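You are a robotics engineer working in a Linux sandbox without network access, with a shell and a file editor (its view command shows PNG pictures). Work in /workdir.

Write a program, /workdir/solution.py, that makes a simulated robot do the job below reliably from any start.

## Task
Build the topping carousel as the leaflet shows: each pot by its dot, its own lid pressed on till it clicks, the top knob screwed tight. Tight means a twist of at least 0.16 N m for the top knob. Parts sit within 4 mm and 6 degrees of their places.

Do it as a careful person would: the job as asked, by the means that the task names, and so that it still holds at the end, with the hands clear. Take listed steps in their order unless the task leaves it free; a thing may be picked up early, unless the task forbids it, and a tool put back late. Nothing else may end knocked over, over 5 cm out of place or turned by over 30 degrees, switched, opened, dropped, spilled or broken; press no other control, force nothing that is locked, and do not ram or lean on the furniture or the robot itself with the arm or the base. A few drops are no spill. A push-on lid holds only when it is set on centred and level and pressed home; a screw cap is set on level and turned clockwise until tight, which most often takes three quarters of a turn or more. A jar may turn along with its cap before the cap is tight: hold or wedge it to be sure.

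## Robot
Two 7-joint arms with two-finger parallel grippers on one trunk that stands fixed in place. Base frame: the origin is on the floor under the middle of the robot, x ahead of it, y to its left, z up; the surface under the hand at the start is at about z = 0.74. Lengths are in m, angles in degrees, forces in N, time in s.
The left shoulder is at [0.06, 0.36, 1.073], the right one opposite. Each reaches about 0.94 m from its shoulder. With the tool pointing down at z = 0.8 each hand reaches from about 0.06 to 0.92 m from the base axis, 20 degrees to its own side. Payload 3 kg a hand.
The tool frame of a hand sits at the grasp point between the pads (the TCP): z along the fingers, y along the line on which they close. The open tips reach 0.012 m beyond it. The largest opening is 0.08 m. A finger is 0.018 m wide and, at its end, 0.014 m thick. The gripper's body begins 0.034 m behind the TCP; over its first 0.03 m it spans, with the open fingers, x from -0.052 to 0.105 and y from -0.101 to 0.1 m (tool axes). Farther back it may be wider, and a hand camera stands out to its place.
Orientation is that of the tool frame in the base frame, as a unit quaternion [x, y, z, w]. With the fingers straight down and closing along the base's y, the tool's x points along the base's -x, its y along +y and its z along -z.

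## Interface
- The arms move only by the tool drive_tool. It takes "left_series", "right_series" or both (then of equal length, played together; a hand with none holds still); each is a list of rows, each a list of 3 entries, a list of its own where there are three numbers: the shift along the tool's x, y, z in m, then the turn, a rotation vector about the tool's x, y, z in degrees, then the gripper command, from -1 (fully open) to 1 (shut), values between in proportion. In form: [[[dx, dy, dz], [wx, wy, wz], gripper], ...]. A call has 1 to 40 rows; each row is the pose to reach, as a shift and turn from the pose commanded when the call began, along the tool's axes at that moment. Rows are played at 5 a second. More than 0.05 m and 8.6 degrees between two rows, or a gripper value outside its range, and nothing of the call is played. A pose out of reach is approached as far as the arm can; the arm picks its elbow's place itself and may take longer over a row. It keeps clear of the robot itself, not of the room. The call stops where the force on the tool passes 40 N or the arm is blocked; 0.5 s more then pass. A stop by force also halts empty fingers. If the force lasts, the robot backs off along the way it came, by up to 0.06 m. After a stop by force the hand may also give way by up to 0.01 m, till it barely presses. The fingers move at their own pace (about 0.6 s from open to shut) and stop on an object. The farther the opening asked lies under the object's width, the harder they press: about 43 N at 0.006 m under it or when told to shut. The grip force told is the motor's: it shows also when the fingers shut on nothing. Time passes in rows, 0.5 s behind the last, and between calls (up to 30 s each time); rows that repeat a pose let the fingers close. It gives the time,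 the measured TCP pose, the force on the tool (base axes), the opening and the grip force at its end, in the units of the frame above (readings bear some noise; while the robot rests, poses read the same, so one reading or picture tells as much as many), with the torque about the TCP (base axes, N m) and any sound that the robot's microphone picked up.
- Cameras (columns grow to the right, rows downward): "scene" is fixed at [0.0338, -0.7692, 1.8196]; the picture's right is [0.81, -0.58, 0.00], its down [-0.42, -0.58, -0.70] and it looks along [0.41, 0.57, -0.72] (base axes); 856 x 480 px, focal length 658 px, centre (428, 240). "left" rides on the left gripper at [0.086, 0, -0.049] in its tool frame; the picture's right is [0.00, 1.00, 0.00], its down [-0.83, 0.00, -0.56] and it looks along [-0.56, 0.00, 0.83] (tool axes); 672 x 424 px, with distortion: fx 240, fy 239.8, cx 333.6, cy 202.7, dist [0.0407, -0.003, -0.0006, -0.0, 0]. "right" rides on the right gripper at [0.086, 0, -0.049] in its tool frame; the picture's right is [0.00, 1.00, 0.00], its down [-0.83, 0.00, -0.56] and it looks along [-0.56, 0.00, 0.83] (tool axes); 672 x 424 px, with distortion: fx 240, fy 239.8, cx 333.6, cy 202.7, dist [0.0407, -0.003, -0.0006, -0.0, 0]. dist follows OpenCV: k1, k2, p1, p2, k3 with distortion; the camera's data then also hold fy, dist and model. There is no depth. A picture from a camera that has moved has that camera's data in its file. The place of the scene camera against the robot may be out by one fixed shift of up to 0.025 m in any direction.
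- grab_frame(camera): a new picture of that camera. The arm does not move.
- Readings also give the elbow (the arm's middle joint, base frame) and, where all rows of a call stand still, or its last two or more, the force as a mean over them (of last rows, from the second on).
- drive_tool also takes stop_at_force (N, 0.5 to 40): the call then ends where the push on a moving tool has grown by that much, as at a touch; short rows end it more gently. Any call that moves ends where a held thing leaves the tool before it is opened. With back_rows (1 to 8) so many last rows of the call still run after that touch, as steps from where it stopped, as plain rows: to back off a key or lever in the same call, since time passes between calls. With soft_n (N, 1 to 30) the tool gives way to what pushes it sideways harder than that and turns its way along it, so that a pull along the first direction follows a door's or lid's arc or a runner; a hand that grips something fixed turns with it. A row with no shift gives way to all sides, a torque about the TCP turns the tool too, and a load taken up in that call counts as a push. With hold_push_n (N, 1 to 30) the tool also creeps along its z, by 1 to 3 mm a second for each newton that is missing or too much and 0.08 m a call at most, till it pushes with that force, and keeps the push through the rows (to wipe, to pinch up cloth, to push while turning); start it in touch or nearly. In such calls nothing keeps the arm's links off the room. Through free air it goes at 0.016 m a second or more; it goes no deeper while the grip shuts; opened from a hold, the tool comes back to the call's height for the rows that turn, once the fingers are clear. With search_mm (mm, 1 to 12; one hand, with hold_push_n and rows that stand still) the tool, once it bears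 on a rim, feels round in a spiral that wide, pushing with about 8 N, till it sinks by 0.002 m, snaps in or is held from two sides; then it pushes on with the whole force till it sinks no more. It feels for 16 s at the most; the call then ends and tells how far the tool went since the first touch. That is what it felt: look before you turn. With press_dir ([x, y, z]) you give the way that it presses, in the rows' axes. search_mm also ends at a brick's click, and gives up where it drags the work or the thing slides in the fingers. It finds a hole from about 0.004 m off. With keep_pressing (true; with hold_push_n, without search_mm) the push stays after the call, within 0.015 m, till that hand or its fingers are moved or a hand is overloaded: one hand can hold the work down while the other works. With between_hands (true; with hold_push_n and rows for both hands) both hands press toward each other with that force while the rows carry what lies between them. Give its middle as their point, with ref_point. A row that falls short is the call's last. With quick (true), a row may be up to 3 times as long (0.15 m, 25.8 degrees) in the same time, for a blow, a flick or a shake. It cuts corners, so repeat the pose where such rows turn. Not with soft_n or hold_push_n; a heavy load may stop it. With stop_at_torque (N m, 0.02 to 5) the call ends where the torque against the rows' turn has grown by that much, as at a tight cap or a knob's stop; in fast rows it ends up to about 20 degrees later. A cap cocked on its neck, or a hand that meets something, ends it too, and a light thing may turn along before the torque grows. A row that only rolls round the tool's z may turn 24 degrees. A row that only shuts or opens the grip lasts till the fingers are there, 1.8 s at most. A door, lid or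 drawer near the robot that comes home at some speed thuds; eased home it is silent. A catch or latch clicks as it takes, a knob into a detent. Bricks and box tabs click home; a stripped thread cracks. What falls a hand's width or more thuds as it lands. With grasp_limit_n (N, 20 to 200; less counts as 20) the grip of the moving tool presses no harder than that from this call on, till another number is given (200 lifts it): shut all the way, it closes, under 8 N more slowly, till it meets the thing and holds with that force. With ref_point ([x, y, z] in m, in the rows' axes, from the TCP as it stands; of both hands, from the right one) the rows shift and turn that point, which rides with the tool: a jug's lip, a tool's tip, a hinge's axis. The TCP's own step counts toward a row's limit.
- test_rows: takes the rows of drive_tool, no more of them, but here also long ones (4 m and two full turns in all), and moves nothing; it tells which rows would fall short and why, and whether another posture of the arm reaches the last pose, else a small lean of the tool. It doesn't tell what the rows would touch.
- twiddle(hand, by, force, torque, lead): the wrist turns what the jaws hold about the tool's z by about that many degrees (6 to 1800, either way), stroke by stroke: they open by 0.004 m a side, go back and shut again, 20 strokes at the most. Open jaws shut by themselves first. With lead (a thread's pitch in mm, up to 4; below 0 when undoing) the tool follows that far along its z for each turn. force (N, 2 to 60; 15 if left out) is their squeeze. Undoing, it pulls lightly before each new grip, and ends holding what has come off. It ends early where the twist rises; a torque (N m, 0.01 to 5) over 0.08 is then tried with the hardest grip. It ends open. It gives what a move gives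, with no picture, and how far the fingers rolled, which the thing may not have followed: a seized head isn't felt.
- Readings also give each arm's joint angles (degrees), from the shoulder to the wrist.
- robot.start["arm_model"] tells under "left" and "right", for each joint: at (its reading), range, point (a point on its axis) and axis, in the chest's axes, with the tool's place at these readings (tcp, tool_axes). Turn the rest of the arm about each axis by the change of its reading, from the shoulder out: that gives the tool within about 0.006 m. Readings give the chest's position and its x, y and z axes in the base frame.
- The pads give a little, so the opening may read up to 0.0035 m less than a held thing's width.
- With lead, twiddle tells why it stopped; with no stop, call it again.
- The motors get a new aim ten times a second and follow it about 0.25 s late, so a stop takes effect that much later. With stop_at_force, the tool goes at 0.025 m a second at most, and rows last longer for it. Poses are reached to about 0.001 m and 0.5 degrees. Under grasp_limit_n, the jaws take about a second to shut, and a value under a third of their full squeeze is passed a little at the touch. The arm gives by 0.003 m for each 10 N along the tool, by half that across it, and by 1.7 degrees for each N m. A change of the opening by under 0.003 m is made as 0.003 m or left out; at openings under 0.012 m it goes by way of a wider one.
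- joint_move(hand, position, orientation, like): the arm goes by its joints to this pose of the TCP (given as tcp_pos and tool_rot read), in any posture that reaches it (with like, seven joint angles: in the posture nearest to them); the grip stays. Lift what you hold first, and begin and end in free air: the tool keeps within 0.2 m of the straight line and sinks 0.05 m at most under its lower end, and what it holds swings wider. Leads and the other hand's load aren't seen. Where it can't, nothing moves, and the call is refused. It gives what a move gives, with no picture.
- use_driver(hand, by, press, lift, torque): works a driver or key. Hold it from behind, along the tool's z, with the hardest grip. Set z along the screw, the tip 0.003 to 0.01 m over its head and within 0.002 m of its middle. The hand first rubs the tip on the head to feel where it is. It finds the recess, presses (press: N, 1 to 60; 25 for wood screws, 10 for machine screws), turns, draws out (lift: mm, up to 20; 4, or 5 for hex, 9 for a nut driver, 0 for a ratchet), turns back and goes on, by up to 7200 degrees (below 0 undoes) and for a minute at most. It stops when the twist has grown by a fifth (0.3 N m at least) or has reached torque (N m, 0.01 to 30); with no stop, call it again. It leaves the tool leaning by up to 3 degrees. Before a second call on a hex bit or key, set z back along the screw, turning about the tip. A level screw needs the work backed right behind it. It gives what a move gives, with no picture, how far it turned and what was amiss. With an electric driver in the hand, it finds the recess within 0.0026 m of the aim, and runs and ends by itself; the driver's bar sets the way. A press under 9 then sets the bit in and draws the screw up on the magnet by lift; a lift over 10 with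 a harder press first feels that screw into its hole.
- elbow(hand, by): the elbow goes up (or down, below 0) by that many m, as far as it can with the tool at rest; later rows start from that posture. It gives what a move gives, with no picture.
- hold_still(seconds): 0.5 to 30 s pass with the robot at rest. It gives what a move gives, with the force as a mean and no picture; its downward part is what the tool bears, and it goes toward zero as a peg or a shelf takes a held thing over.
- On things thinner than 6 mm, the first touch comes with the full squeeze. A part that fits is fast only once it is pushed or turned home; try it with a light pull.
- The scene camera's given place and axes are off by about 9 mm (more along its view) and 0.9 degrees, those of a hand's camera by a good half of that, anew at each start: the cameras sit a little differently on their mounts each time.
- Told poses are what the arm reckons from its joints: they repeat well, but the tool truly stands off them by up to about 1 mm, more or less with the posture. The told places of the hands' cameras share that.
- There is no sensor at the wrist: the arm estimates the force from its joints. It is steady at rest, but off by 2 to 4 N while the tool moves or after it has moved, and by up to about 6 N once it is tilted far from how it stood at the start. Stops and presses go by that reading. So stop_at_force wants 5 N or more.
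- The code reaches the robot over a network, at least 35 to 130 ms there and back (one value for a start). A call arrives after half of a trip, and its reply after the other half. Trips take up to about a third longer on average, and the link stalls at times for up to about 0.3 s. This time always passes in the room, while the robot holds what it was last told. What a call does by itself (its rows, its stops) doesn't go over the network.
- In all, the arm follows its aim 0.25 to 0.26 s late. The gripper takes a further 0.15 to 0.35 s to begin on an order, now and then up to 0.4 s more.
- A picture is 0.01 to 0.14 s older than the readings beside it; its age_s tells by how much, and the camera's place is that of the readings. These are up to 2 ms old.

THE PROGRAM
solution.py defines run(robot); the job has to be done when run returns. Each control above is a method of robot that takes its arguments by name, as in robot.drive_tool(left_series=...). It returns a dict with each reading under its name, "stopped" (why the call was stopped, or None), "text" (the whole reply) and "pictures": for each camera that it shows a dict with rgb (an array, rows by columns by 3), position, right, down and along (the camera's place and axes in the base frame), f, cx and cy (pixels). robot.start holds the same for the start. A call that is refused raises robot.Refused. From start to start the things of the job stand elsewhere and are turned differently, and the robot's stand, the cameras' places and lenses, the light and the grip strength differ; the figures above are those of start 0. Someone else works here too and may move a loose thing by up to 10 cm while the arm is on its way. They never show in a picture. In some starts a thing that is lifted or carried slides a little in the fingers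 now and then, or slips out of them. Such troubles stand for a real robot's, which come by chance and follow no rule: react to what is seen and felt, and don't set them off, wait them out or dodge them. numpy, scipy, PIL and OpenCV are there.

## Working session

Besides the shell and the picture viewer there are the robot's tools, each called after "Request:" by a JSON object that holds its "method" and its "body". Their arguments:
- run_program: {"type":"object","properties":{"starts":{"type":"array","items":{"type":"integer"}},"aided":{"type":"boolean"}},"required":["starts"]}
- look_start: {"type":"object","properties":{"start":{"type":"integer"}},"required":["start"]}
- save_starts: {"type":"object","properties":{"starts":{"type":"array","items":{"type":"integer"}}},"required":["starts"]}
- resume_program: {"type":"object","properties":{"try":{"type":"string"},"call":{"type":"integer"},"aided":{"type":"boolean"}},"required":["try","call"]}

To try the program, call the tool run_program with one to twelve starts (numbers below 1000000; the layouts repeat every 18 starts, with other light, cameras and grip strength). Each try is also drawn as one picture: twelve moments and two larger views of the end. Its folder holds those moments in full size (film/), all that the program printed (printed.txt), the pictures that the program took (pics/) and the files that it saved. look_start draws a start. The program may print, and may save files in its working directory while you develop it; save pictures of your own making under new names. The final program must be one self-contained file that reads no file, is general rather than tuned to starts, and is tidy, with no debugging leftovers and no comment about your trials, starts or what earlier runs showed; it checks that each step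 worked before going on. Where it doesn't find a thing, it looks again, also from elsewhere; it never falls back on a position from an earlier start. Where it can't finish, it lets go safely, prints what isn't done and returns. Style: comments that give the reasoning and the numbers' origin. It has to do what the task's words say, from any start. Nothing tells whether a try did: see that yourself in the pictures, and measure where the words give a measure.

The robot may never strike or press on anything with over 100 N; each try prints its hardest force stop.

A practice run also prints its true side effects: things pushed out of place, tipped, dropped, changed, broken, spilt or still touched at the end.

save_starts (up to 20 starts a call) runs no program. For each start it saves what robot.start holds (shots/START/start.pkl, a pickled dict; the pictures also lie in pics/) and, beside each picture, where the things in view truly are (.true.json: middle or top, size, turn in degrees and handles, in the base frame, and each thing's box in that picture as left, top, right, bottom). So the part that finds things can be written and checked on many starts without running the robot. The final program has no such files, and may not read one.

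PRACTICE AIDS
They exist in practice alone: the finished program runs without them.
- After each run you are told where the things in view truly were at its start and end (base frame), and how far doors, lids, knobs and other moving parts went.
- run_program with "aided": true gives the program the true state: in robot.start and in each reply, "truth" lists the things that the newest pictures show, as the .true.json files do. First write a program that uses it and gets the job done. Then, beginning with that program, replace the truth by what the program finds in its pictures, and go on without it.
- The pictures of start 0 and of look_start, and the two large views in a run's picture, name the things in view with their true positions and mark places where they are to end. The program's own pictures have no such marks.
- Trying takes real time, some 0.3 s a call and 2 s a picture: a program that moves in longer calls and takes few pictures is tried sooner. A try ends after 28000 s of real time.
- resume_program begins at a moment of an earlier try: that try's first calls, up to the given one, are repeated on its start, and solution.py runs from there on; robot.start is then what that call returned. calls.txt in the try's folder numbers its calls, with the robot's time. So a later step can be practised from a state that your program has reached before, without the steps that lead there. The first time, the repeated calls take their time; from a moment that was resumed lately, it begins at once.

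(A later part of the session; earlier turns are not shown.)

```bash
            thing.pos = None
        allowed = np.ones(floor.x.shape, bool) if self.open_top is None else self.open_top.copy()
        for other in self.known():
            for x, y, radius, _, _ in other.cylinders():
                allowed &= ~floor.near((x, y), radius + 0.004)
        for thing in things:
            for place, yaw in floor.candidates(thing, TABLE_Z + TRAY_FLOOR / 2, allowed, 6):
                trial = Thing(thing.kind, thing.colour)
                trial.pos, trial.rot = at_height(place, self.level(place)), about_z(yaw)
                near = [view for view in views if apart(view.eye, place) < 1.2 * (view.eye[2] - TABLE_Z)]
                turns = {"tier": range(-9, 10, 3), "turntable": range(0, 60, 4)}.get(thing.kind, [0])
                align(near, trial, 0.009, self.known(), turns, step=0.003)
                align(near, trial, 0.002, self.known(), step=0.001)
                edges, colour = evidence(near, trial, self.known())
                note("  trial", thing.name, trial.pos, "e %.2f c %.2f" % (edges, colour))  # DBG
                if edges > 0.22 and colour > 0.3:
                    trials.append((edges * np.sqrt(colour), thing, trial, near))
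        for _, thing, trial, near in sorted(trials, key=lambda entry: -entry[0]):
            clash = any(apart(other.pos, trial.pos) < 0.8 * (other.shape.profile[0, 0] + trial.shape.profile[0, 0])
                        for other in self.known())
            if thing.pos is None and not clash:
                thing.pos, thing.rot = trial.pos, trial.rot
                adjust(near, [thing], self.slack(thing), self.known(), reaches=(2.5, 1.5))
                if thing.kind == "turntable":
                    self.read_dots(near)
                note("found", thing.name, thing.pos, thing.yaw, _)  # DBG

    @staticmethod
    def slack(thing):
        return (*STANDING[:5], 5) if thing.kind in ("tier", "turntable") else STANDING

    def read_dots(self, views):
        """The turntable's outline repeats every 60 degrees; the dots' colours tell its yaw."""
        turntable = self["turntable"]
        dots = turntable.to_base([DOT_CIRCLE * heading(60 * i) + 0.014 * UP for i in range(6)])
        votes = np.zeros((6, 6))
        for view in views:
            shown = view.sees(dots) & turntable.in_the_open(dots, view, self.known())
            votes += [view.sample(view.paint(colour), view.project(dots)) * shown for colour in DOTS]
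        scores = [np.trace(np.roll(votes, -steps, 1)) for steps in range(6)]
        note("dots", np.round(scores, 1))  # DBG
        if max(scores) > scores[0] + 1:
            turntable.rot = about_z(60 * np.argmax(scores)) @ turntable.rot

    def judge(self, arm, poses, width, skip=(), load=None):
        """For poses (x, y, z, yaw, pitch): the arm's strain and the least gap to anything.

        load is a held thing and how far its underside hangs below the TCP.
        """
        tcps, tools = poses[:, :3], tool_rotation(poses[:, 3], poses[:, 4])
        strain, joints = arm.chain.solve(tcps, poses[:, 3], tools)
        points = np.vstack([self.fixed, *(thing.to_base(SKINS[thing.kind]) for thing in self.known()
                                          if thing not in skip)])
        boxes = np.vstack([finger_boxes(width), BODY_BOXES])
        middles, halves = (boxes[:, 3:] + boxes[:, :3]) / 2, (boxes[:, 3:] - boxes[:, :3]) / 2
        body = np.vstack([corners(box) for box in BODY_BOXES])
        gaps = np.zeros(len(poses))
        for i in np.flatnonzero(np.isfinite(strain)):
            tcp, tool = tcps[i], tools[i]
            # Balls round the last joint, the wrist and the forearm.
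            balls = np.vstack([joints[i, 6], np.linspace(joints[i, 4], joints[i, 3], 6)])
            radii = np.array([0.06] + [0.08] * 6)
            hull = tcp + body @ tool.T
            gap = [0.05, hull[:, 2].min() - TABLE_Z,
                   self.left_end + 0.015 - max(hull[:, 1].max(), (balls[:, 1] + radii).max()),
                   self.far_end - max(hull[:, 0].max(), (balls[:, 0] + radii).max())]
            high = points[points[:, 2] > min(hull[:, 2].min(), tcp[2] - 0.015) - 0.05]
            near = high[np.linalg.norm(high - tcp + 0.1 * tool[:, 2], axis=1) < 0.22]
            if len(near):
                outside = np.maximum(abs(((near - tcp) @ tool)[:, None] - middles) - halves, 0)
                gap.append(np.sqrt((outside ** 2).sum(2).min()))
            high = high[high[:, 2] > balls[:, 2].min() - 0.13]
            if len(high):
                gap.append((np.linalg.norm(high[:, None] - balls, axis=2) - radii).min())
            if load:
                thing, under = load
                sideways = np.hypot(*(points - tcp).T[:2]) - thing.shape.radius
                below = tcp[2] - under - points[:, 2]
                gap.append(np.hypot(np.maximum(sideways, 0), np.maximum(below, 0)).min())
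            gaps[i] = min(gap)
        return strain, gaps

    def free_spots(self, thing):
        """Bare places with room for the thing and the fingers, as far from others as can be."""
        spots = np.c_[self.floor.x[::5, ::5].ravel(), self.floor.y[::5, ::5].ravel()]
        spots = spots[self.bare[::5, ::5].ravel()]
        others = np.vstack([other.cylinders() for other in self.known() if other is not thing])
        room = (np.linalg.norm(spots[:, None] - others[:, :2], axis=2) - others[:, 2]).min(1)
        keep = room > thing.shape.radius + 0.045
        return np.c_[spots[keep], np.full(keep.sum(), TABLE_Z)], room[keep]


E
cat > 60_job.py <<'E'
# ---------------------------------------------------------------------------- the job

LOOK_HEIGHT = 1.1        # at this height the hand is clear of everything on the table


class Job:
    def __init__(self, robot):
        self.robot, self.table = robot, Table()
        self.arms = [Arm(robot, "left"), Arm(robot, "right")]

    # ------------------------------------------------------------------------ getting about

    def park(self, arm):
        """Draw a hand back to its own side, out of the other arm's way."""
        if not arm.parked:
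            side = arm.chain.sense
            self.travel(arm, (0.33, 0.47 if side > 0 else -0.55, 1.15), 0 if side > 0 else -20, 0)
            arm.parked = True

    def take_turn(self, arm):
        for other in self.arms:
            if other is not arm:
                self.park(other)

    def route(self, arm, start, goal, width, load):
        """The lowest way between two poses that clears everything, as its corners.

        A thing that slips then has the least way to fall.
        """
        best = (-np.inf, None)
        skip = load[:1] if load else ()
        hub = (start + goal) / 2
        hub[:2] = arm.chain.shoulder[:2] + 0.47 * heading(np.clip(
            bearing(hub[:3] - arm.chain.shoulder) * arm.chain.sense, -60, 0) * arm.chain.sense)[:2]
        # If the straight way fails, the hand does its turning in front of the shoulder.
        for vias in ([], [np.r_[hub[:3], start[3:]], np.r_[hub[:3], goal[3:]]]):
            for level in np.arange(min(start[2], goal[2]), LOOK_HEIGHT + 0.06, 0.025):
                corners_ = np.array([start, *vias, goal])
                corners_[:, 2] = np.maximum(corners_[:, 2], level)
                poses = np.vstack([np.linspace(a, b, int(np.max(abs(b - a) / [0.025, 0.025, 0.025, 12, 12])) + 2)
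                                   for a, b in itertools.pairwise(corners_)])
                strain, gaps = self.table.judge(arm, poses, width, skip, load)
                reached = np.isfinite(strain)
                # The ends are given; between them the way should be no tighter than they are.
                merit = gaps[reached].min(initial=0.05) - 0.02 * (~reached[1:-1]).any()
                if merit > best[0] + 0.002:
                    best = merit, corners_
                if merit > 0.02:
                    return corners_
        return best[1]

    def travel(self, arm, place, yaw, pitch, opening=None):
        start, goal = np.array([*arm.aim, *arm.angles()]), np.array([*place, yaw, pitch])
        load = (arm.held, arm.under()) if arm.held else None
        for corner in [*self.route(arm, start, goal, arm.width if load else OPEN, load), goal]:
            if np.linalg.norm((corner - [*arm.aim, *arm.angles()]) / [1, 1, 1, 500, 500]) > 0.003:
                arm.move(corner[:3], *corner[3:], opening, rest=1)

    def view_from(self, arm, eye, yaw, pitch):
        """Take a picture with the camera about there; a view cut short is still a view."""
        try:
            self.travel(arm, eye - tool_rotation(yaw, pitch) @ arm.camera.eye_in_tool, yaw, pitch, OPEN)
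        except Trouble:
            pass
        return arm.look()

    def view_of(self, arm, place, distance, yaw, pitch):
        """A picture with this place in its middle, from nearby if the arm can't get just there."""
        axis = tool_rotation(yaw, pitch) @ arm.camera.axes_in_tool[:, 2]
        eye = place - distance * axis
        inward = -heading(bearing(eye - arm.chain.shoulder))
        eyes = eye + np.array([back * inward + rise * UP for rise in (0, 0.05, 0.1, 0.15)
                               for back in (0, 0.05, -0.05, 0.1, -0.1, 0.15, 0.2, 0.25, 0.3)])
        tcps = eyes - tool_rotation(yaw, pitch) @ arm.camera.eye_in_tool
        strain, gaps = self.table.judge(arm, np.c_[tcps, [[yaw, pitch]] * len(tcps)], OPEN)
        cost = np.linalg.norm(eyes - eye, axis=1) + 0.03 * strain + (gaps < 0.04)
        return self.view_from(arm, eyes[cost.argmin()], yaw, pitch) if cost.min() < 1 else arm.look()

    # ------------------------------------------------------------------------ the survey

    def survey(self):
        """Look over the table with each hand, calibrate both cameras and find every part."""
        table, views = self.table, []
        for arm in self.arms:
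            arm.move(at_height(arm.aim, max(arm.aim[2], LOOK_HEIGHT)))
        for arm in self.arms[::-1]:
            self.take_turn(arm)
            side = arm.chain.sense
            # The fingers hide one side of each picture, so the camera faces three ways.
            middle = 0.42 if side > 0 else -0.15
            own = [self.view_from(arm, np.array([x, middle + side * y, z]), -side * yaw, pitch)
                   for x, y, z, yaw, pitch in ((0.52, -0.02, 1.25, 0, -28), (0.62, 0.03, 1.22, 85, -25),
                                               (0.72, -0.1, 1.2, 160, -30))]
            self.balance(arm.camera, own)
            anchor = table["turntable" if side > 0 else "foot"]
            table.search(own, [anchor])
            if anchor.pos is None:
                raise Trouble(f"the {anchor.name} is not to be seen")
            # Close views at other leans tell the camera's shift from its turn.
            sight = anchor.pos + [0, 0 if side > 0 else -0.12, 0.02]
            own += [self.view_of(arm, sight + offset * heading(90 - side * yaw), distance, -side * yaw, pitch)
                    for offset, distance, yaw, pitch in ((0.04, 0.33, 130, -5), (-0.04, 0.3, 70, -38),
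                                                         (0.05, 0.33, 30, 5), (-0.05, 0.3, -25, -20))]
            for reaches in ((12, 9, 6, 4), (3, 2, 1.5)):
                adjust(own, [anchor], (0.02, 0.02, 0.002, 0, 0, 5), (), reaches, arm.camera)
            arm.camera.doubt = 0.003
            for view in own:
                view.refresh()
            note("seat", arm.side, arm.camera.shift * 1000, Rotation.from_matrix(arm.camera.turn).as_rotvec(degrees=True), evidence(own, anchor))  # DBG
            views += own
        table.read_dots(views)
        table.read_room(views)
        table.search(views, [thing for thing in table.things if thing.pos is None])
        for arm in self.arms:
            own = [view for view in views if view.camera is arm.camera]
            near = [thing for thing in table.known() if thing.kind not in ("knob", "spacer", "bottle")
                    and min(apart(view.eye, thing.pos) for view in own) < 0.25]
            adjust(own, near, (0.004, 0.004, 0.002, 0, 0, 5), table.known(), (2.5, 2, 1.5, 1.5), arm.camera)
            arm.camera.doubt = 0.0005
            note("seat", arm.side, arm.camera.shift * 1000, Rotation.from_matrix(arm.camera.turn).as_rotvec(degrees=True))  # DBG
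        self.views = views  # DBG

    @staticmethod
    def balance(camera, views):
        """Set the camera's white balance from the table, which fills most of its pictures."""
        pixels = np.vstack([view.image[::4, ::4][view.free[::4, ::4] > 0] for view in views])
        floor = Floor(views)
        near = (floor.x > 0.3) & (floor.x < 0.48) & (abs(floor.y - 0.15) < 0.45)
        laid = [floor.seen(view, view.image, TABLE_Z) for view in views]
        colour = np.median(np.vstack([image[near & (weight > 0.5)] for image, weight in laid]), 0)
        camera.gain = TABLE_TINT / (colour / colour[1])
        for view in views:
            view.refresh()


def run(robot):
    job = Job(robot)
    job.survey()
    return job  # DBG
E
cd ..; cat > debug.py <<'E'


# ---- development only
import time as _time, pickle as _pickle, re as _re
_NOTES, _CALLS, _T = [], [], [0.0]
def note(*a):
    if isinstance(a[0], Arm):
        arm, r, goal, opt = a
        extra = [l for l in r['text'].split('\n') if not _re.match(r'(time_s|left_|right_|chest|head|stops so far)', l)]
        a = ('    mv', arm.side[0], 'goal', goal.round(4), 'err', ((arm.tcp - goal[:3]) * 1000).round(1), 'F', arm.force, 'w', arm.width, 'j', np.round(arm.joints).astype(int), opt or '', '|'.join(extra).replace("the force on the tool changed by as much as was asked; the commanded pose now lies on the row's line, as far along as the tool got", 'touch')[:300])
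    with np.printoptions(precision=4, suppress=True, linewidth=300):
        _NOTES.append('%3d %6.1f ' % (len(_CALLS), _T[0]) + ' '.join('%.4g' % x if isinstance(x, float) else str(x) for x in a))
class _Recorder:
    def __init__(s, robot):
        s.robot, s.start, s.Refused = robot, robot.start, robot.Refused
    def __getattr__(s, name):
        def call(**kw):
            r = getattr(s.robot, name)(**kw)
            _T[0] = r.get('time_s', _T[0])
            _CALLS.append((name, kw, {k: ({c: {a: b for a, b in p.items() if a != 'rgb'} for c, p in v.items()} if k == 'pictures' else v) for k, v in r.items()}))
            return r
        return call
_run = run
def run(robot):
    t0 = _time.process_time()
    try:
        return _run(_Recorder(robot))
    finally:
        note('cpu', _time.process_time() - t0)
        if not getattr(robot, 'replay', False):
            open('notes.txt', 'w').write('\n'.join(_NOTES) + '\n')
            _pickle.dump((robot.start, _CALLS), open('calls.pkl', 'wb'))
E
cat > build.py <<'E'
import glob,sys,re
src=''.join(open(f).read() for f in sorted(glob.glob('/workdir/dev/src/[0-9]*.py')))
dev=src+open('/workdir/dev/debug.py').read()
open('/workdir/dev/built.py','w').write(dev)
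if __name__=='__main__':
    final=''.join(l for l in src.splitlines(True) if '# DBG' not in l)
    open('/workdir/solution.py','w').write(final if 'final' in sys.argv else dev)
    compile(final,'f','exec'); print(len(final.splitlines()),'lines')
E
python3 - <<'E'
s=open('/workdir/dev/lib.py').read()
s=s.replace("""_src=''.join(open(f).read() for f in sorted(glob.glob('/workdir/dev/src/[0-9]*.py')))
open('/workdir/dev/built.py','w').write(_src)
sys.path.insert(0,'/workdir/dev')
""","sys.path.insert(0,'/workdir/dev')\nimport build\n").replace("View(l['pic'],cam,l['p'],l['R'],l['w'])","View(l['pic'],cam,l['w'])")
s+='''
class End(Exception): pass
class Replay:
    replay=True
    class Refused(Exception): pass
    def __init__(s,d):
        s.d=d; s.start,s.calls=pickle.load(open(d+'/calls.pkl','rb')); s.i=0
        s.files=[f for f in sorted(glob.glob(d+'/pics/*.png'),key=lambda f:int(os.path.basename(f).split('_')[0])) if int(os.path.basename(f).split('_')[0])>0]
        s.pic={i:f for i,f in zip([i for i,c in enumerate(s.calls) if c[0]=='grab_frame'],s.files)}
    def picture(s,i):
        c=s.calls[i][1]['camera']; return dict(s.calls[i][2]['pictures'][c],rgb=cv2.imread(s.pic[i])[:,:,::-1].copy())
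    def __getattr__(s,name):
        def call(**kw):
            if s.i>=len(s.calls) or s.calls[s.i][0]!=name: raise End(f'{s.i} {name}')
            r=dict(s.calls[s.i][2])
            if name=='grab_frame': r['pictures']={kw['camera']:s.picture(s.i)}
            s.i+=1; return r
        return call
# A stand-in that follows the rows exactly, to check the control flow without the simulator.
class Ideal:
    replay=True
    class Refused(Exception): pass
    def __init__(s,n):
        s.start=pickle.load(open(f'/workdir/shots/{n}/start.pkl','rb')); s.state=dict(s.start)
'''
open('/workdir/dev/lib.py','w').write(s)
E
python3 build.py; cat > t4.py <<'E'
from lib import *
d=pickle.load(open('../shots/0/start.pkl','rb'))
C=Chain(d['arm_model']['left'],np.array(d['chest position']))
P=np.array([[0.6213,0.129,0.96,-130,-40],[0.6047,0.4074,0.7765,-115,-40],[0.842,0.796,0.795,29,45],[0.842,0.796,0.795,-150,-40],[0.842,0.796,0.795,29,0],[0.85,0.36,0.76,0,0],[0.405,0.63,0.785,-90,-40]])
t0=time.time(); print(C.solve(P[:,:3],P[:,3],tool_rotation(P[:,3],P[:,4]))[0],time.time()-t0)
P=np.tile(P,(50,1)); t0=time.time(); C.solve(P[:,:3],P[:,3],tool_rotation(P[:,3],P[:,4])); print(time.time()-t0)
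from mini import down
print(abs(tool_rotation(-130,-40)-down(-130,-40)).max(), C.sense, Chain(d['arm_model']['right'],np.array(d['chest position'])).sense, {k:len(v) for k,v in SKINS.items()})
E
python3 t4.py
```

```text
1013 lines
[0.     0.0872 1.2847    inf    inf 0.6088    inf] 0.004075288772583008
0.019846439361572266
1.1102230246251565e-16 1.0 -1.0 {'foot': 425, 'ring': 58, 'turntable': 363, 'pot': 207, 'lid': 61, 'spacer': 40, 'tier': 199, 'knob': 88, 'bottle': 169}
```

```bash
cd /workdir && ls -la . dev dev/src runs && cat dev/build.py dev/debug.py && cat dev/src/10_head* dev/src/20_shapes*
```

```text
.:
total 84
drwxr-xr-x  7 agent agent  4096 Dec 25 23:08 .
drwxr-xr-x 22 root  root   4096 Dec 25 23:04 ..
drwxr-xr-x  3 agent agent  4096 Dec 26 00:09 dev
drwxr-xr-x  2 agent agent  4096 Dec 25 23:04 pics
drwxr-xr-x 17 agent agent  4096 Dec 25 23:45 runs
drwxr-xr-x 20 agent agent  4096 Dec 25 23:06 shots
-rw-r--r--  1 agent agent 55936 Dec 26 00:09 solution.py
drwxr-xr-x  3 agent agent  4096 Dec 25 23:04 start0

dev:
total 19860
drwxr-xr-x 3 agent agent    4096 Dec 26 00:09 .
drwxr-xr-x 7 agent agent    4096 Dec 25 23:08 ..
-rw-r--r-- 1 agent agent     442 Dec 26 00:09 build.py
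-rw-r--r-- 1 agent agent   55936 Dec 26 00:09 built.py
-rw-r--r-- 1 agent agent    1683 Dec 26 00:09 debug.py
-rw-r--r-- 1 agent agent    1208 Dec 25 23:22 g1.py
-rw-r--r-- 1 agent agent    1088 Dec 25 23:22 g2.py
-rw-r--r-- 1 agent agent    4010 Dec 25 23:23 g3.py
-rw-r--r-- 1 agent agent    4507 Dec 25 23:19 geo.py
-rw-r--r-- 1 agent agent     741 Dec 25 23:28 k1.py
-rw-r--r-- 1 agent agent    1527 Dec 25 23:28 kin.py
-rw-r--r-- 1 agent agent 2814674 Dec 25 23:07 left0.png
-rw-r--r-- 1 agent agent 2837926 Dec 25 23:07 left1.png
-rw-r--r-- 1 agent agent    2598 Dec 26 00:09 lib.py
-rw-r--r-- 1 agent agent     490 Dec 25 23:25 logm.py
-rw-r--r-- 1 agent agent 1246889 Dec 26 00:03 m.png
-rw-r--r-- 1 agent agent     176 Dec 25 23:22 m0.npy
-rw-r--r-- 1 agent agent     176 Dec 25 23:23 m0r.npy
-rw-r--r-- 1 agent agent 1377485 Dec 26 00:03 m2.png
-rw-r--r-- 1 agent agent    3435 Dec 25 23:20 mini.py
-rw-r--r-- 1 agent agent     651 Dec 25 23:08 mont.py
-rw-r--r-- 1 agent agent 2808673 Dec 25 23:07 right0.png
-rw-r--r-- 1 agent agent 2710225 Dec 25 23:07 right1.png
-rw-r--r-- 1 agent agent 3140618 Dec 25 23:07 scene0.png
-rw-r--r-- 1 agent agent 3231976 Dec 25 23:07 scene1.png
drwxr-xr-x 2 agent agent    4096 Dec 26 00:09 src
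-rw-r--r-- 1 agent agent    1151 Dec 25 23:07 survey.py
-rw-r--r-- 1 agent agent    1626 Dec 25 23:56 t1.py
-rw-r--r-- 1 agent agent    1791 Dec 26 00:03 t2.py
-rw-r--r-- 1 agent agent     832 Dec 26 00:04 t3.py
-rw-r--r-- 1 agent agent     732 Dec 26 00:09 t4.py

dev/src:
total 72
drwxr-xr-x 2 agent agent  4096 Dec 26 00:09 .
drwxr-xr-x 3 agent agent  4096 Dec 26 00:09 ..
-rw-r--r-- 1 agent agent  2243 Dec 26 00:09 10_head.py
-rw-r--r-- 1 agent agent  8355 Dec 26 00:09 20_shapes.py
-rw-r--r-- 1 agent agent 16255 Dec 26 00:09 30_vision.py
-rw-r--r-- 1 agent agent  8606 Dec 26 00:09 40_arm.py
-rw-r--r-- 1 agent agent 11285 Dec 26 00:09 50_table.py
-rw-r--r-- 1 agent agent  7509 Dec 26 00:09 60_job.py

runs:
total 68
drwxr-xr-x 17 agent agent 4096 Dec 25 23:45 .
drwxr-xr-x  7 agent agent 4096 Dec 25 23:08 ..
drwxr-xr-x  3 agent agent 4096 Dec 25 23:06 002_start1
drwxr-xr-x  4 agent agent 4096 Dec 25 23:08 003_start0
drwxr-xr-x  4 agent agent 4096 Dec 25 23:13 004_start0
drwxr-xr-x  4 agent agent 4096 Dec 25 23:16 005_start0
drwxr-xr-x  4 agent agent 4096 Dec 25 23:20 006_start0
drwxr-xr-x  4 agent agent 4096 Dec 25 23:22 007_start0
drwxr-xr-x  4 agent agent 4096 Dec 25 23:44 008_start0
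drwxr-xr-x  4 agent agent 4096 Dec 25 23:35 009_start0
drwxr-xr-x  4 agent agent 4096 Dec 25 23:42 010_start0
drwxr-xr-x  4 agent agent 4096 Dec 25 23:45 011_start0
drwxr-xr-x  4 agent agent 4096 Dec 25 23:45 011_start1
drwxr-xr-x  4 agent agent 4096 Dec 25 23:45 011_start2
drwxr-xr-x  4 agent agent 4096 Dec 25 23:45 011_start3
drwxr-xr-x  4 agent agent 4096 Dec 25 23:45 011_start4
drwxr-xr-x  4 agent agent 4096 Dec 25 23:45 011_start5
import glob,sys,re
src=''.join(open(f).read() for f in sorted(glob.glob('/workdir/dev/src/[0-9]*.py')))
dev=src+open('/workdir/dev/debug.py').read()
open('/workdir/dev/built.py','w').write(dev)
if __name__=='__main__':
    final=''.join(l for l in src.splitlines(True) if '# DBG' not in l)
    open('/workdir/solution.py','w').write(final if 'final' in sys.argv else dev)
    compile(final,'f','exec'); print(len(final.splitlines()),'lines')


# ---- development only
import time as _time, pickle as _pickle, re as _re
_NOTES, _CALLS, _T = [], [], [0.0]
def note(*a):
    if isinstance(a[0], Arm):
        arm, r, goal, opt = a
        extra = [l for l in r['text'].split('\n') if not _re.match(r'(time_s|left_|right_|chest|head|stops so far)', l)]
        a = ('    mv', arm.side[0], 'goal', goal.round(4), 'err', ((arm.tcp - goal[:3]) * 1000).round(1), 'F', arm.force, 'w', arm.width, 'j', np.round(arm.joints).astype(int), opt or '', '|'.join(extra).replace("the force on the tool changed by as much as was asked; the commanded pose now lies on the row's line, as far along as the tool got", 'touch')[:300])
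    with np.printoptions(precision=4, suppress=True, linewidth=300):
        _NOTES.append('%3d %6.1f ' % (len(_CALLS), _T[0]) + ' '.join('%.4g' % x if isinstance(x, float) else str(x) for x in a))
class _Recorder:
    def __init__(s, robot):
        s.robot, s.start, s.Refused = robot, robot.start, robot.Refused
    def __getattr__(s, name):
        def call(**kw):
            r = getattr(s.robot, name)(**kw)
            _T[0] = r.get('time_s', _T[0])
            _CALLS.append((name, kw, {k: ({c: {a: b for a, b in p.items() if a != 'rgb'} for c, p in v.items()} if k == 'pictures' else v) for k, v in r.items()}))
            return r
        return call
_run = run
def run(robot):
    t0 = _time.process_time()
    try:
        return _run(_Recorder(robot))
    finally:
        note('cpu', _time.process_time() - t0)
        if not getattr(robot, 'replay', False):
            open('notes.txt', 'w').write('\n'.join(_NOTES) + '\n')
            _pickle.dump((robot.start, _CALLS), open('calls.pkl', 'wb'))
"""Builds the topping carousel of the leaflet.

Order of the leaflet: bearing ring, turntable, six pots, six lids, spacer column,
bottle tier, knob, two bottles.

Everything is found with the hand cameras. Each part has a small model of its edges,
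which is fitted to the pictures. The same fit, over views from several sides, tells how
each camera sits on its mount. A part is looked at again just before it is gripped,
in the fingers just before it is set down, and once more after the hand has left it.

Lengths are in m and angles in degrees. The sizes of parts and hand were measured in
hand-camera pictures and by the grip's opening, unless the robot's description gives them.
"""
import itertools

import cv2
import numpy as np
from scipy.linalg import block_diag
from scipy.spatial.transform import Rotation

TABLE_Z = 0.74           # given with the robot
TRAY_FLOOR = 0.004       # the trays' floors lie this far above the table
TRAY_RIM = 0.009         # and their rims this far
UP = np.array([0.0, 0.0, 1.0])


class Trouble(Exception):
    """A step went wrong in a way that a fresh look and another try may mend."""


def about_z(degrees):
    return Rotation.from_euler("z", degrees, degrees=True).as_matrix()


def heading(degrees):
    return np.array([np.cos(np.radians(degrees)), np.sin(np.radians(degrees)), 0.0])


def bearing(vector):
    return np.degrees(np.arctan2(vector[1], vector[0]))


def wrap(degrees, period=360):
    return (degrees + period / 2) % period - period / 2


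def apart(a, b):
    """Distance between two places, seen from above."""
    return float(np.hypot(a[0] - b[0], a[1] - b[1]))


def at_height(place, z):
    return np.array([place[0], place[1], z])


def ramp(x, zero, one):
    return np.clip((x - zero) / (one - zero), 0, 1)


def tool_rotation(yaw, pitch):
    """The tool's axes, with the jaws closing along a level line.

    At yaw 0 and pitch 0 the fingers point down and the camera is on the robot's side.
    A pitch above 0 lowers the camera; one below 0 lifts it over the fingertips.
    """
    yaw, pitch = np.broadcast_arrays(yaw, pitch)
    turn = Rotation.from_euler("ZY", np.stack([yaw, -pitch], -1), degrees=True)
    return turn.as_matrix() @ np.diag([-1.0, 1.0, -1.0])


# ---------------------------------------------------------------------------- the parts

# The turntable's dots, counter-clockwise from its own x axis, as the leaflet draws them.
DOTS = ("orange", "purple", "yellow", "red", "white", "green")
WELL_CIRCLE, DOT_CIRCLE = 0.087, 0.047
TIER_WELL = 0.054        # from the tier's bore to either bottle well


def circle(radius, z, x=0.0, y=0.0, start=0.0, sweep=360.0):
    """Points and tangents along a level circle or arc."""
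    count = max(4, int(np.clip(radius / 0.0008, 16, 90) * sweep / 360))
    angle = np.radians(start + (np.arange(count) + 0.5) * sweep / count)
    cos, sin = np.cos(angle), np.sin(angle)
    return np.c_[x + radius * cos, y + radius * sin, z + 0 * cos, -sin, cos, 0 * cos]


def hidden(points, eye, cylinders):
    """Which points are hidden from the eye by upright cylinders (x, y, r, low, high)."""
    x, y, radius, low, high = cylinders.T
    ray = eye - points
    rise = np.where(abs(ray[:, 2:]) < 1e-6, 1e-6, ray[:, 2:])
    ends = (low - points[:, 2:]) / rise, (high - 2e-4 - points[:, 2:]) / rise
    first, last = np.maximum(np.minimum(*ends), 0), np.minimum(np.maximum(*ends), 1)
    dx, dy = x - points[:, :1], y - points[:, 1:2]
    nearest = (dx * ray[:, :1] + dy * ray[:, 1:2]) / ((ray[:, :2] ** 2).sum(1)[:, None] + 1e-12)
    nearest = np.minimum(np.maximum(nearest, first), last)
    miss = np.hypot(dx - nearest * ray[:, :1], dy - nearest * ray[:, 1:2])
    return ((first < last) & (miss < radius - 2e-4)).any(1)


class Shape:
    """A part's form, with the origin in the middle of its underside.

    profile: (radius, height) of its turned body; edges: its sharp edges;
    core: (radius, height) of level discs that show its colour;
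    grip: height of the TCP when it is held; width: the opening read then.
    """

    def __init__(self, profile, edges, core, grip=0.0, width=0.0, plates=()):
        self.profile, self.edges, self.core = np.array(profile), np.vstack(edges), core
        self.grip, self.width = grip, width
        self.walls = np.array([(*a, *b) for a, b in itertools.pairwise(profile)
                               if b[1] - a[1] > 0.003])
        steps = [(0, 0, r0 + (r1 - r0) * (i + (r1 < r0)) / n,
                  z0 + (z1 - z0) * i / n, z0 + (z1 - z0) * (i + 1) / n)
                 for r0, z0, r1, z1 in self.walls
                 for n in [1 if r0 == r1 else 4] for i in range(n)]
        self.cylinders = np.array(steps + list(plates))
        self.height = self.profile[-1, 1]
        self.radius = max(self.profile[:, 0].max(), np.hypot(*self.edges[:, :2].T).max())

    def outline(self, eye):
        """Points and tangents of the edges and silhouettes that show from this eye."""
        parts = [self.edges]
        distance, azimuth = np.hypot(*eye[:2]), np.arctan2(eye[1], eye[0])
        for r0, z0, r1, z1 in self.walls:
            slope = (r1 - r0) / (z1 - z0)
            cosine = (r0 + slope * (eye[2] - z0)) / max(distance, 1e-6)
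            if abs(cosine) < 0.95:
                along = np.linspace(0.15, 0.85, int(np.clip((z1 - z0) / 0.003, 3, 16)))
                radius, z = r0 + (r1 - r0) * along, z0 + (z1 - z0) * along
                for angle in azimuth + np.arccos(cosine) * np.array([-1, 1]):
                    cos, sin = np.cos(angle), np.sin(angle)
                    parts.append(np.c_[radius * cos, radius * sin, z,
                                       np.tile([slope * cos, slope * sin, 1], (len(z), 1))])
        parts = np.vstack(parts)
        return parts[~hidden(parts[:, :3], eye, self.cylinders)]

    def skin(self):
        """Points on the faces that a hand coming from above could meet."""
        points = [circle(r, z)[:, :3] for r, z in self.profile[1:]]
        for x, y, radius, low, high in self.cylinders:
            points += [circle(r, high, x, y)[::2, :3] for r in np.arange(radius, 0, -0.02)]
            points += [circle(radius, z, x, y)[::2, :3] for z in np.arange(high, low, -0.02)[1:]]
        return np.vstack(points)


def around(radius, size, z):
    return [circle(size, z, *(radius * heading(60 * i))[:2]) for i in range(6)]


BORE = 0.0053
TIER_SIDES = np.array([(x, y, 0.014, 1, 0, 0) for x in np.linspace(-0.05, 0.05, 16)
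                       for y in (-0.027, 0.027)])
SHAPES = {
    "foot": Shape([(0.0943, 0), (0.0943, 0.024), (0.005, 0.024), (0.005, 0.166),
                   (0.004, 0.166), (0.004, 0.179)],
                  [circle(0.0943, 0.024)], [(0.085, 0.024)]),
    "ring": Shape([(0.027, 0), (0.027, 0.012)],
                  [circle(0.027, 0), circle(0.027, 0.012), circle(BORE, 0.012)],
                  [(0.023, 0.012)], grip=0.0148, width=0.0517),
    "turntable": Shape([(0.12, 0), (0.12, 0.014), (0.017, 0.014), (0.017, 0.04)],
                       [circle(0.12, 0.014), circle(0.017, 0.04), circle(BORE, 0.04),
                        *around(WELL_CIRCLE, 0.0245, 0.014), *around(DOT_CIRCLE, 0.0083, 0.014)],
                       [(0.11, 0.014)], grip=0.0295, width=0.0338),
    "pot": Shape([(0.0228, 0), (0.0263, 0.0323), (0.0244, 0.0323), (0.0244, 0.043)],
                 [circle(0.0228, 0), circle(0.0263, 0.0323), circle(0.0244, 0.043),
                  circle(0.0218, 0.043)],
                 [(0.019, 0.012), (0.021, 0.04)], grip=0.034, width=0.0502),
    "lid": Shape([(0.028, 0), (0.028, 0.015)], [circle(0.028, 0), circle(0.028, 0.015)],
                 [(0.024, 0.015)], grip=0.016, width=0.054),
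    "spacer": Shape([(0.013, 0), (0.013, 0.06)],
                    [circle(0.013, 0), circle(0.013, 0.06), circle(BORE, 0.06)],
                    [(0.01, 0.01), (0.01, 0.03), (0.01, 0.055)], grip=0.045, width=0.025),
    "tier": Shape([(0.013, 0.014), (0.013, 0.03)],
                  [circle(0.013, 0.03), circle(BORE, 0.03), TIER_SIDES,
                   circle(0.019, 0.014, TIER_WELL), circle(0.019, 0.014, -TIER_WELL),
                   circle(0.027, 0.014, 0.053, 0, -90, 180), circle(0.027, 0.014, -0.053, 0, 90, 180)],
                  [(0.024, 0.014)], grip=0.0285, width=0.025,
                  plates=[(x, 0, 0.027, 0, 0.014) for x in np.linspace(-0.053, 0.053, 7)]),
    "knob": Shape([(0.0157, 0), (0.0157, 0.023), (0.0087, 0.0284)],
                  [circle(0.0157, 0), circle(0.0157, 0.023), circle(0.0087, 0.0284)],
                  [(0.012, 0.01), (0.012, 0.023)], grip=0.016, width=0.0313),
    "bottle": Shape([(0.018, 0), (0.018, 0.054), (0.0088, 0.069), (0.0088, 0.076),
                     (0.0098, 0.076), (0.0098, 0.09)],
                    [circle(0.018, 0), circle(0.018, 0.018), circle(0.018, 0.042),
                     circle(0.0098, 0.09)],
                    [(0.012, 0.008), (0.012, 0.055), (0.007, 0.082)], grip=0.082, width=0.0204),
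}
SKINS = {kind: shape.skin() for kind, shape in SHAPES.items()}


class Thing:
    """One part and what is known of its whereabouts."""

    def __init__(self, kind, colour):
        self.kind, self.colour, self.shape = kind, colour, SHAPES[kind]
        self.name = f"{colour} {kind}" if kind in ("pot", "lid", "bottle") else kind
        self.pos, self.rot = None, np.eye(3)
        self.done = False

    @property
    def yaw(self):
        return bearing(self.rot[:, 0])

    @property
    def top(self):
        return self.pos[2] + self.shape.height

    def to_base(self, points):
        return self.pos + np.asarray(points) @ self.rot.T

    def cylinders(self):
        own = self.shape.cylinders
        axes = self.to_base(own[:, [0, 1, 4]])
        return np.c_[axes[:, :2], own[:, 2], own[:, 3:] + self.pos[2]]

    def outline(self, view, others=()):
        """Edge points and tangents that this view should show, in the base frame."""
        own = self.shape.outline((view.eye - self.pos) @ self.rot)
        points, tangents = self.to_base(own[:, :3]), own[:, 3:] @ self.rot.T
        keep = view.sees(points) & self.in_the_open(points, view, others)
        return points[keep], tangents[keep]

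    def in_the_open(self, points, view, others):
        screens = [other.cylinders() for other in others if other is not self
                   and other.pos is not None
                   and apart(other.pos, self.pos) < other.shape.radius + self.shape.radius + 0.12]
        if not screens:
            return np.ones(len(points), bool)
        return ~hidden(points, view.eye, np.vstack(screens))
```

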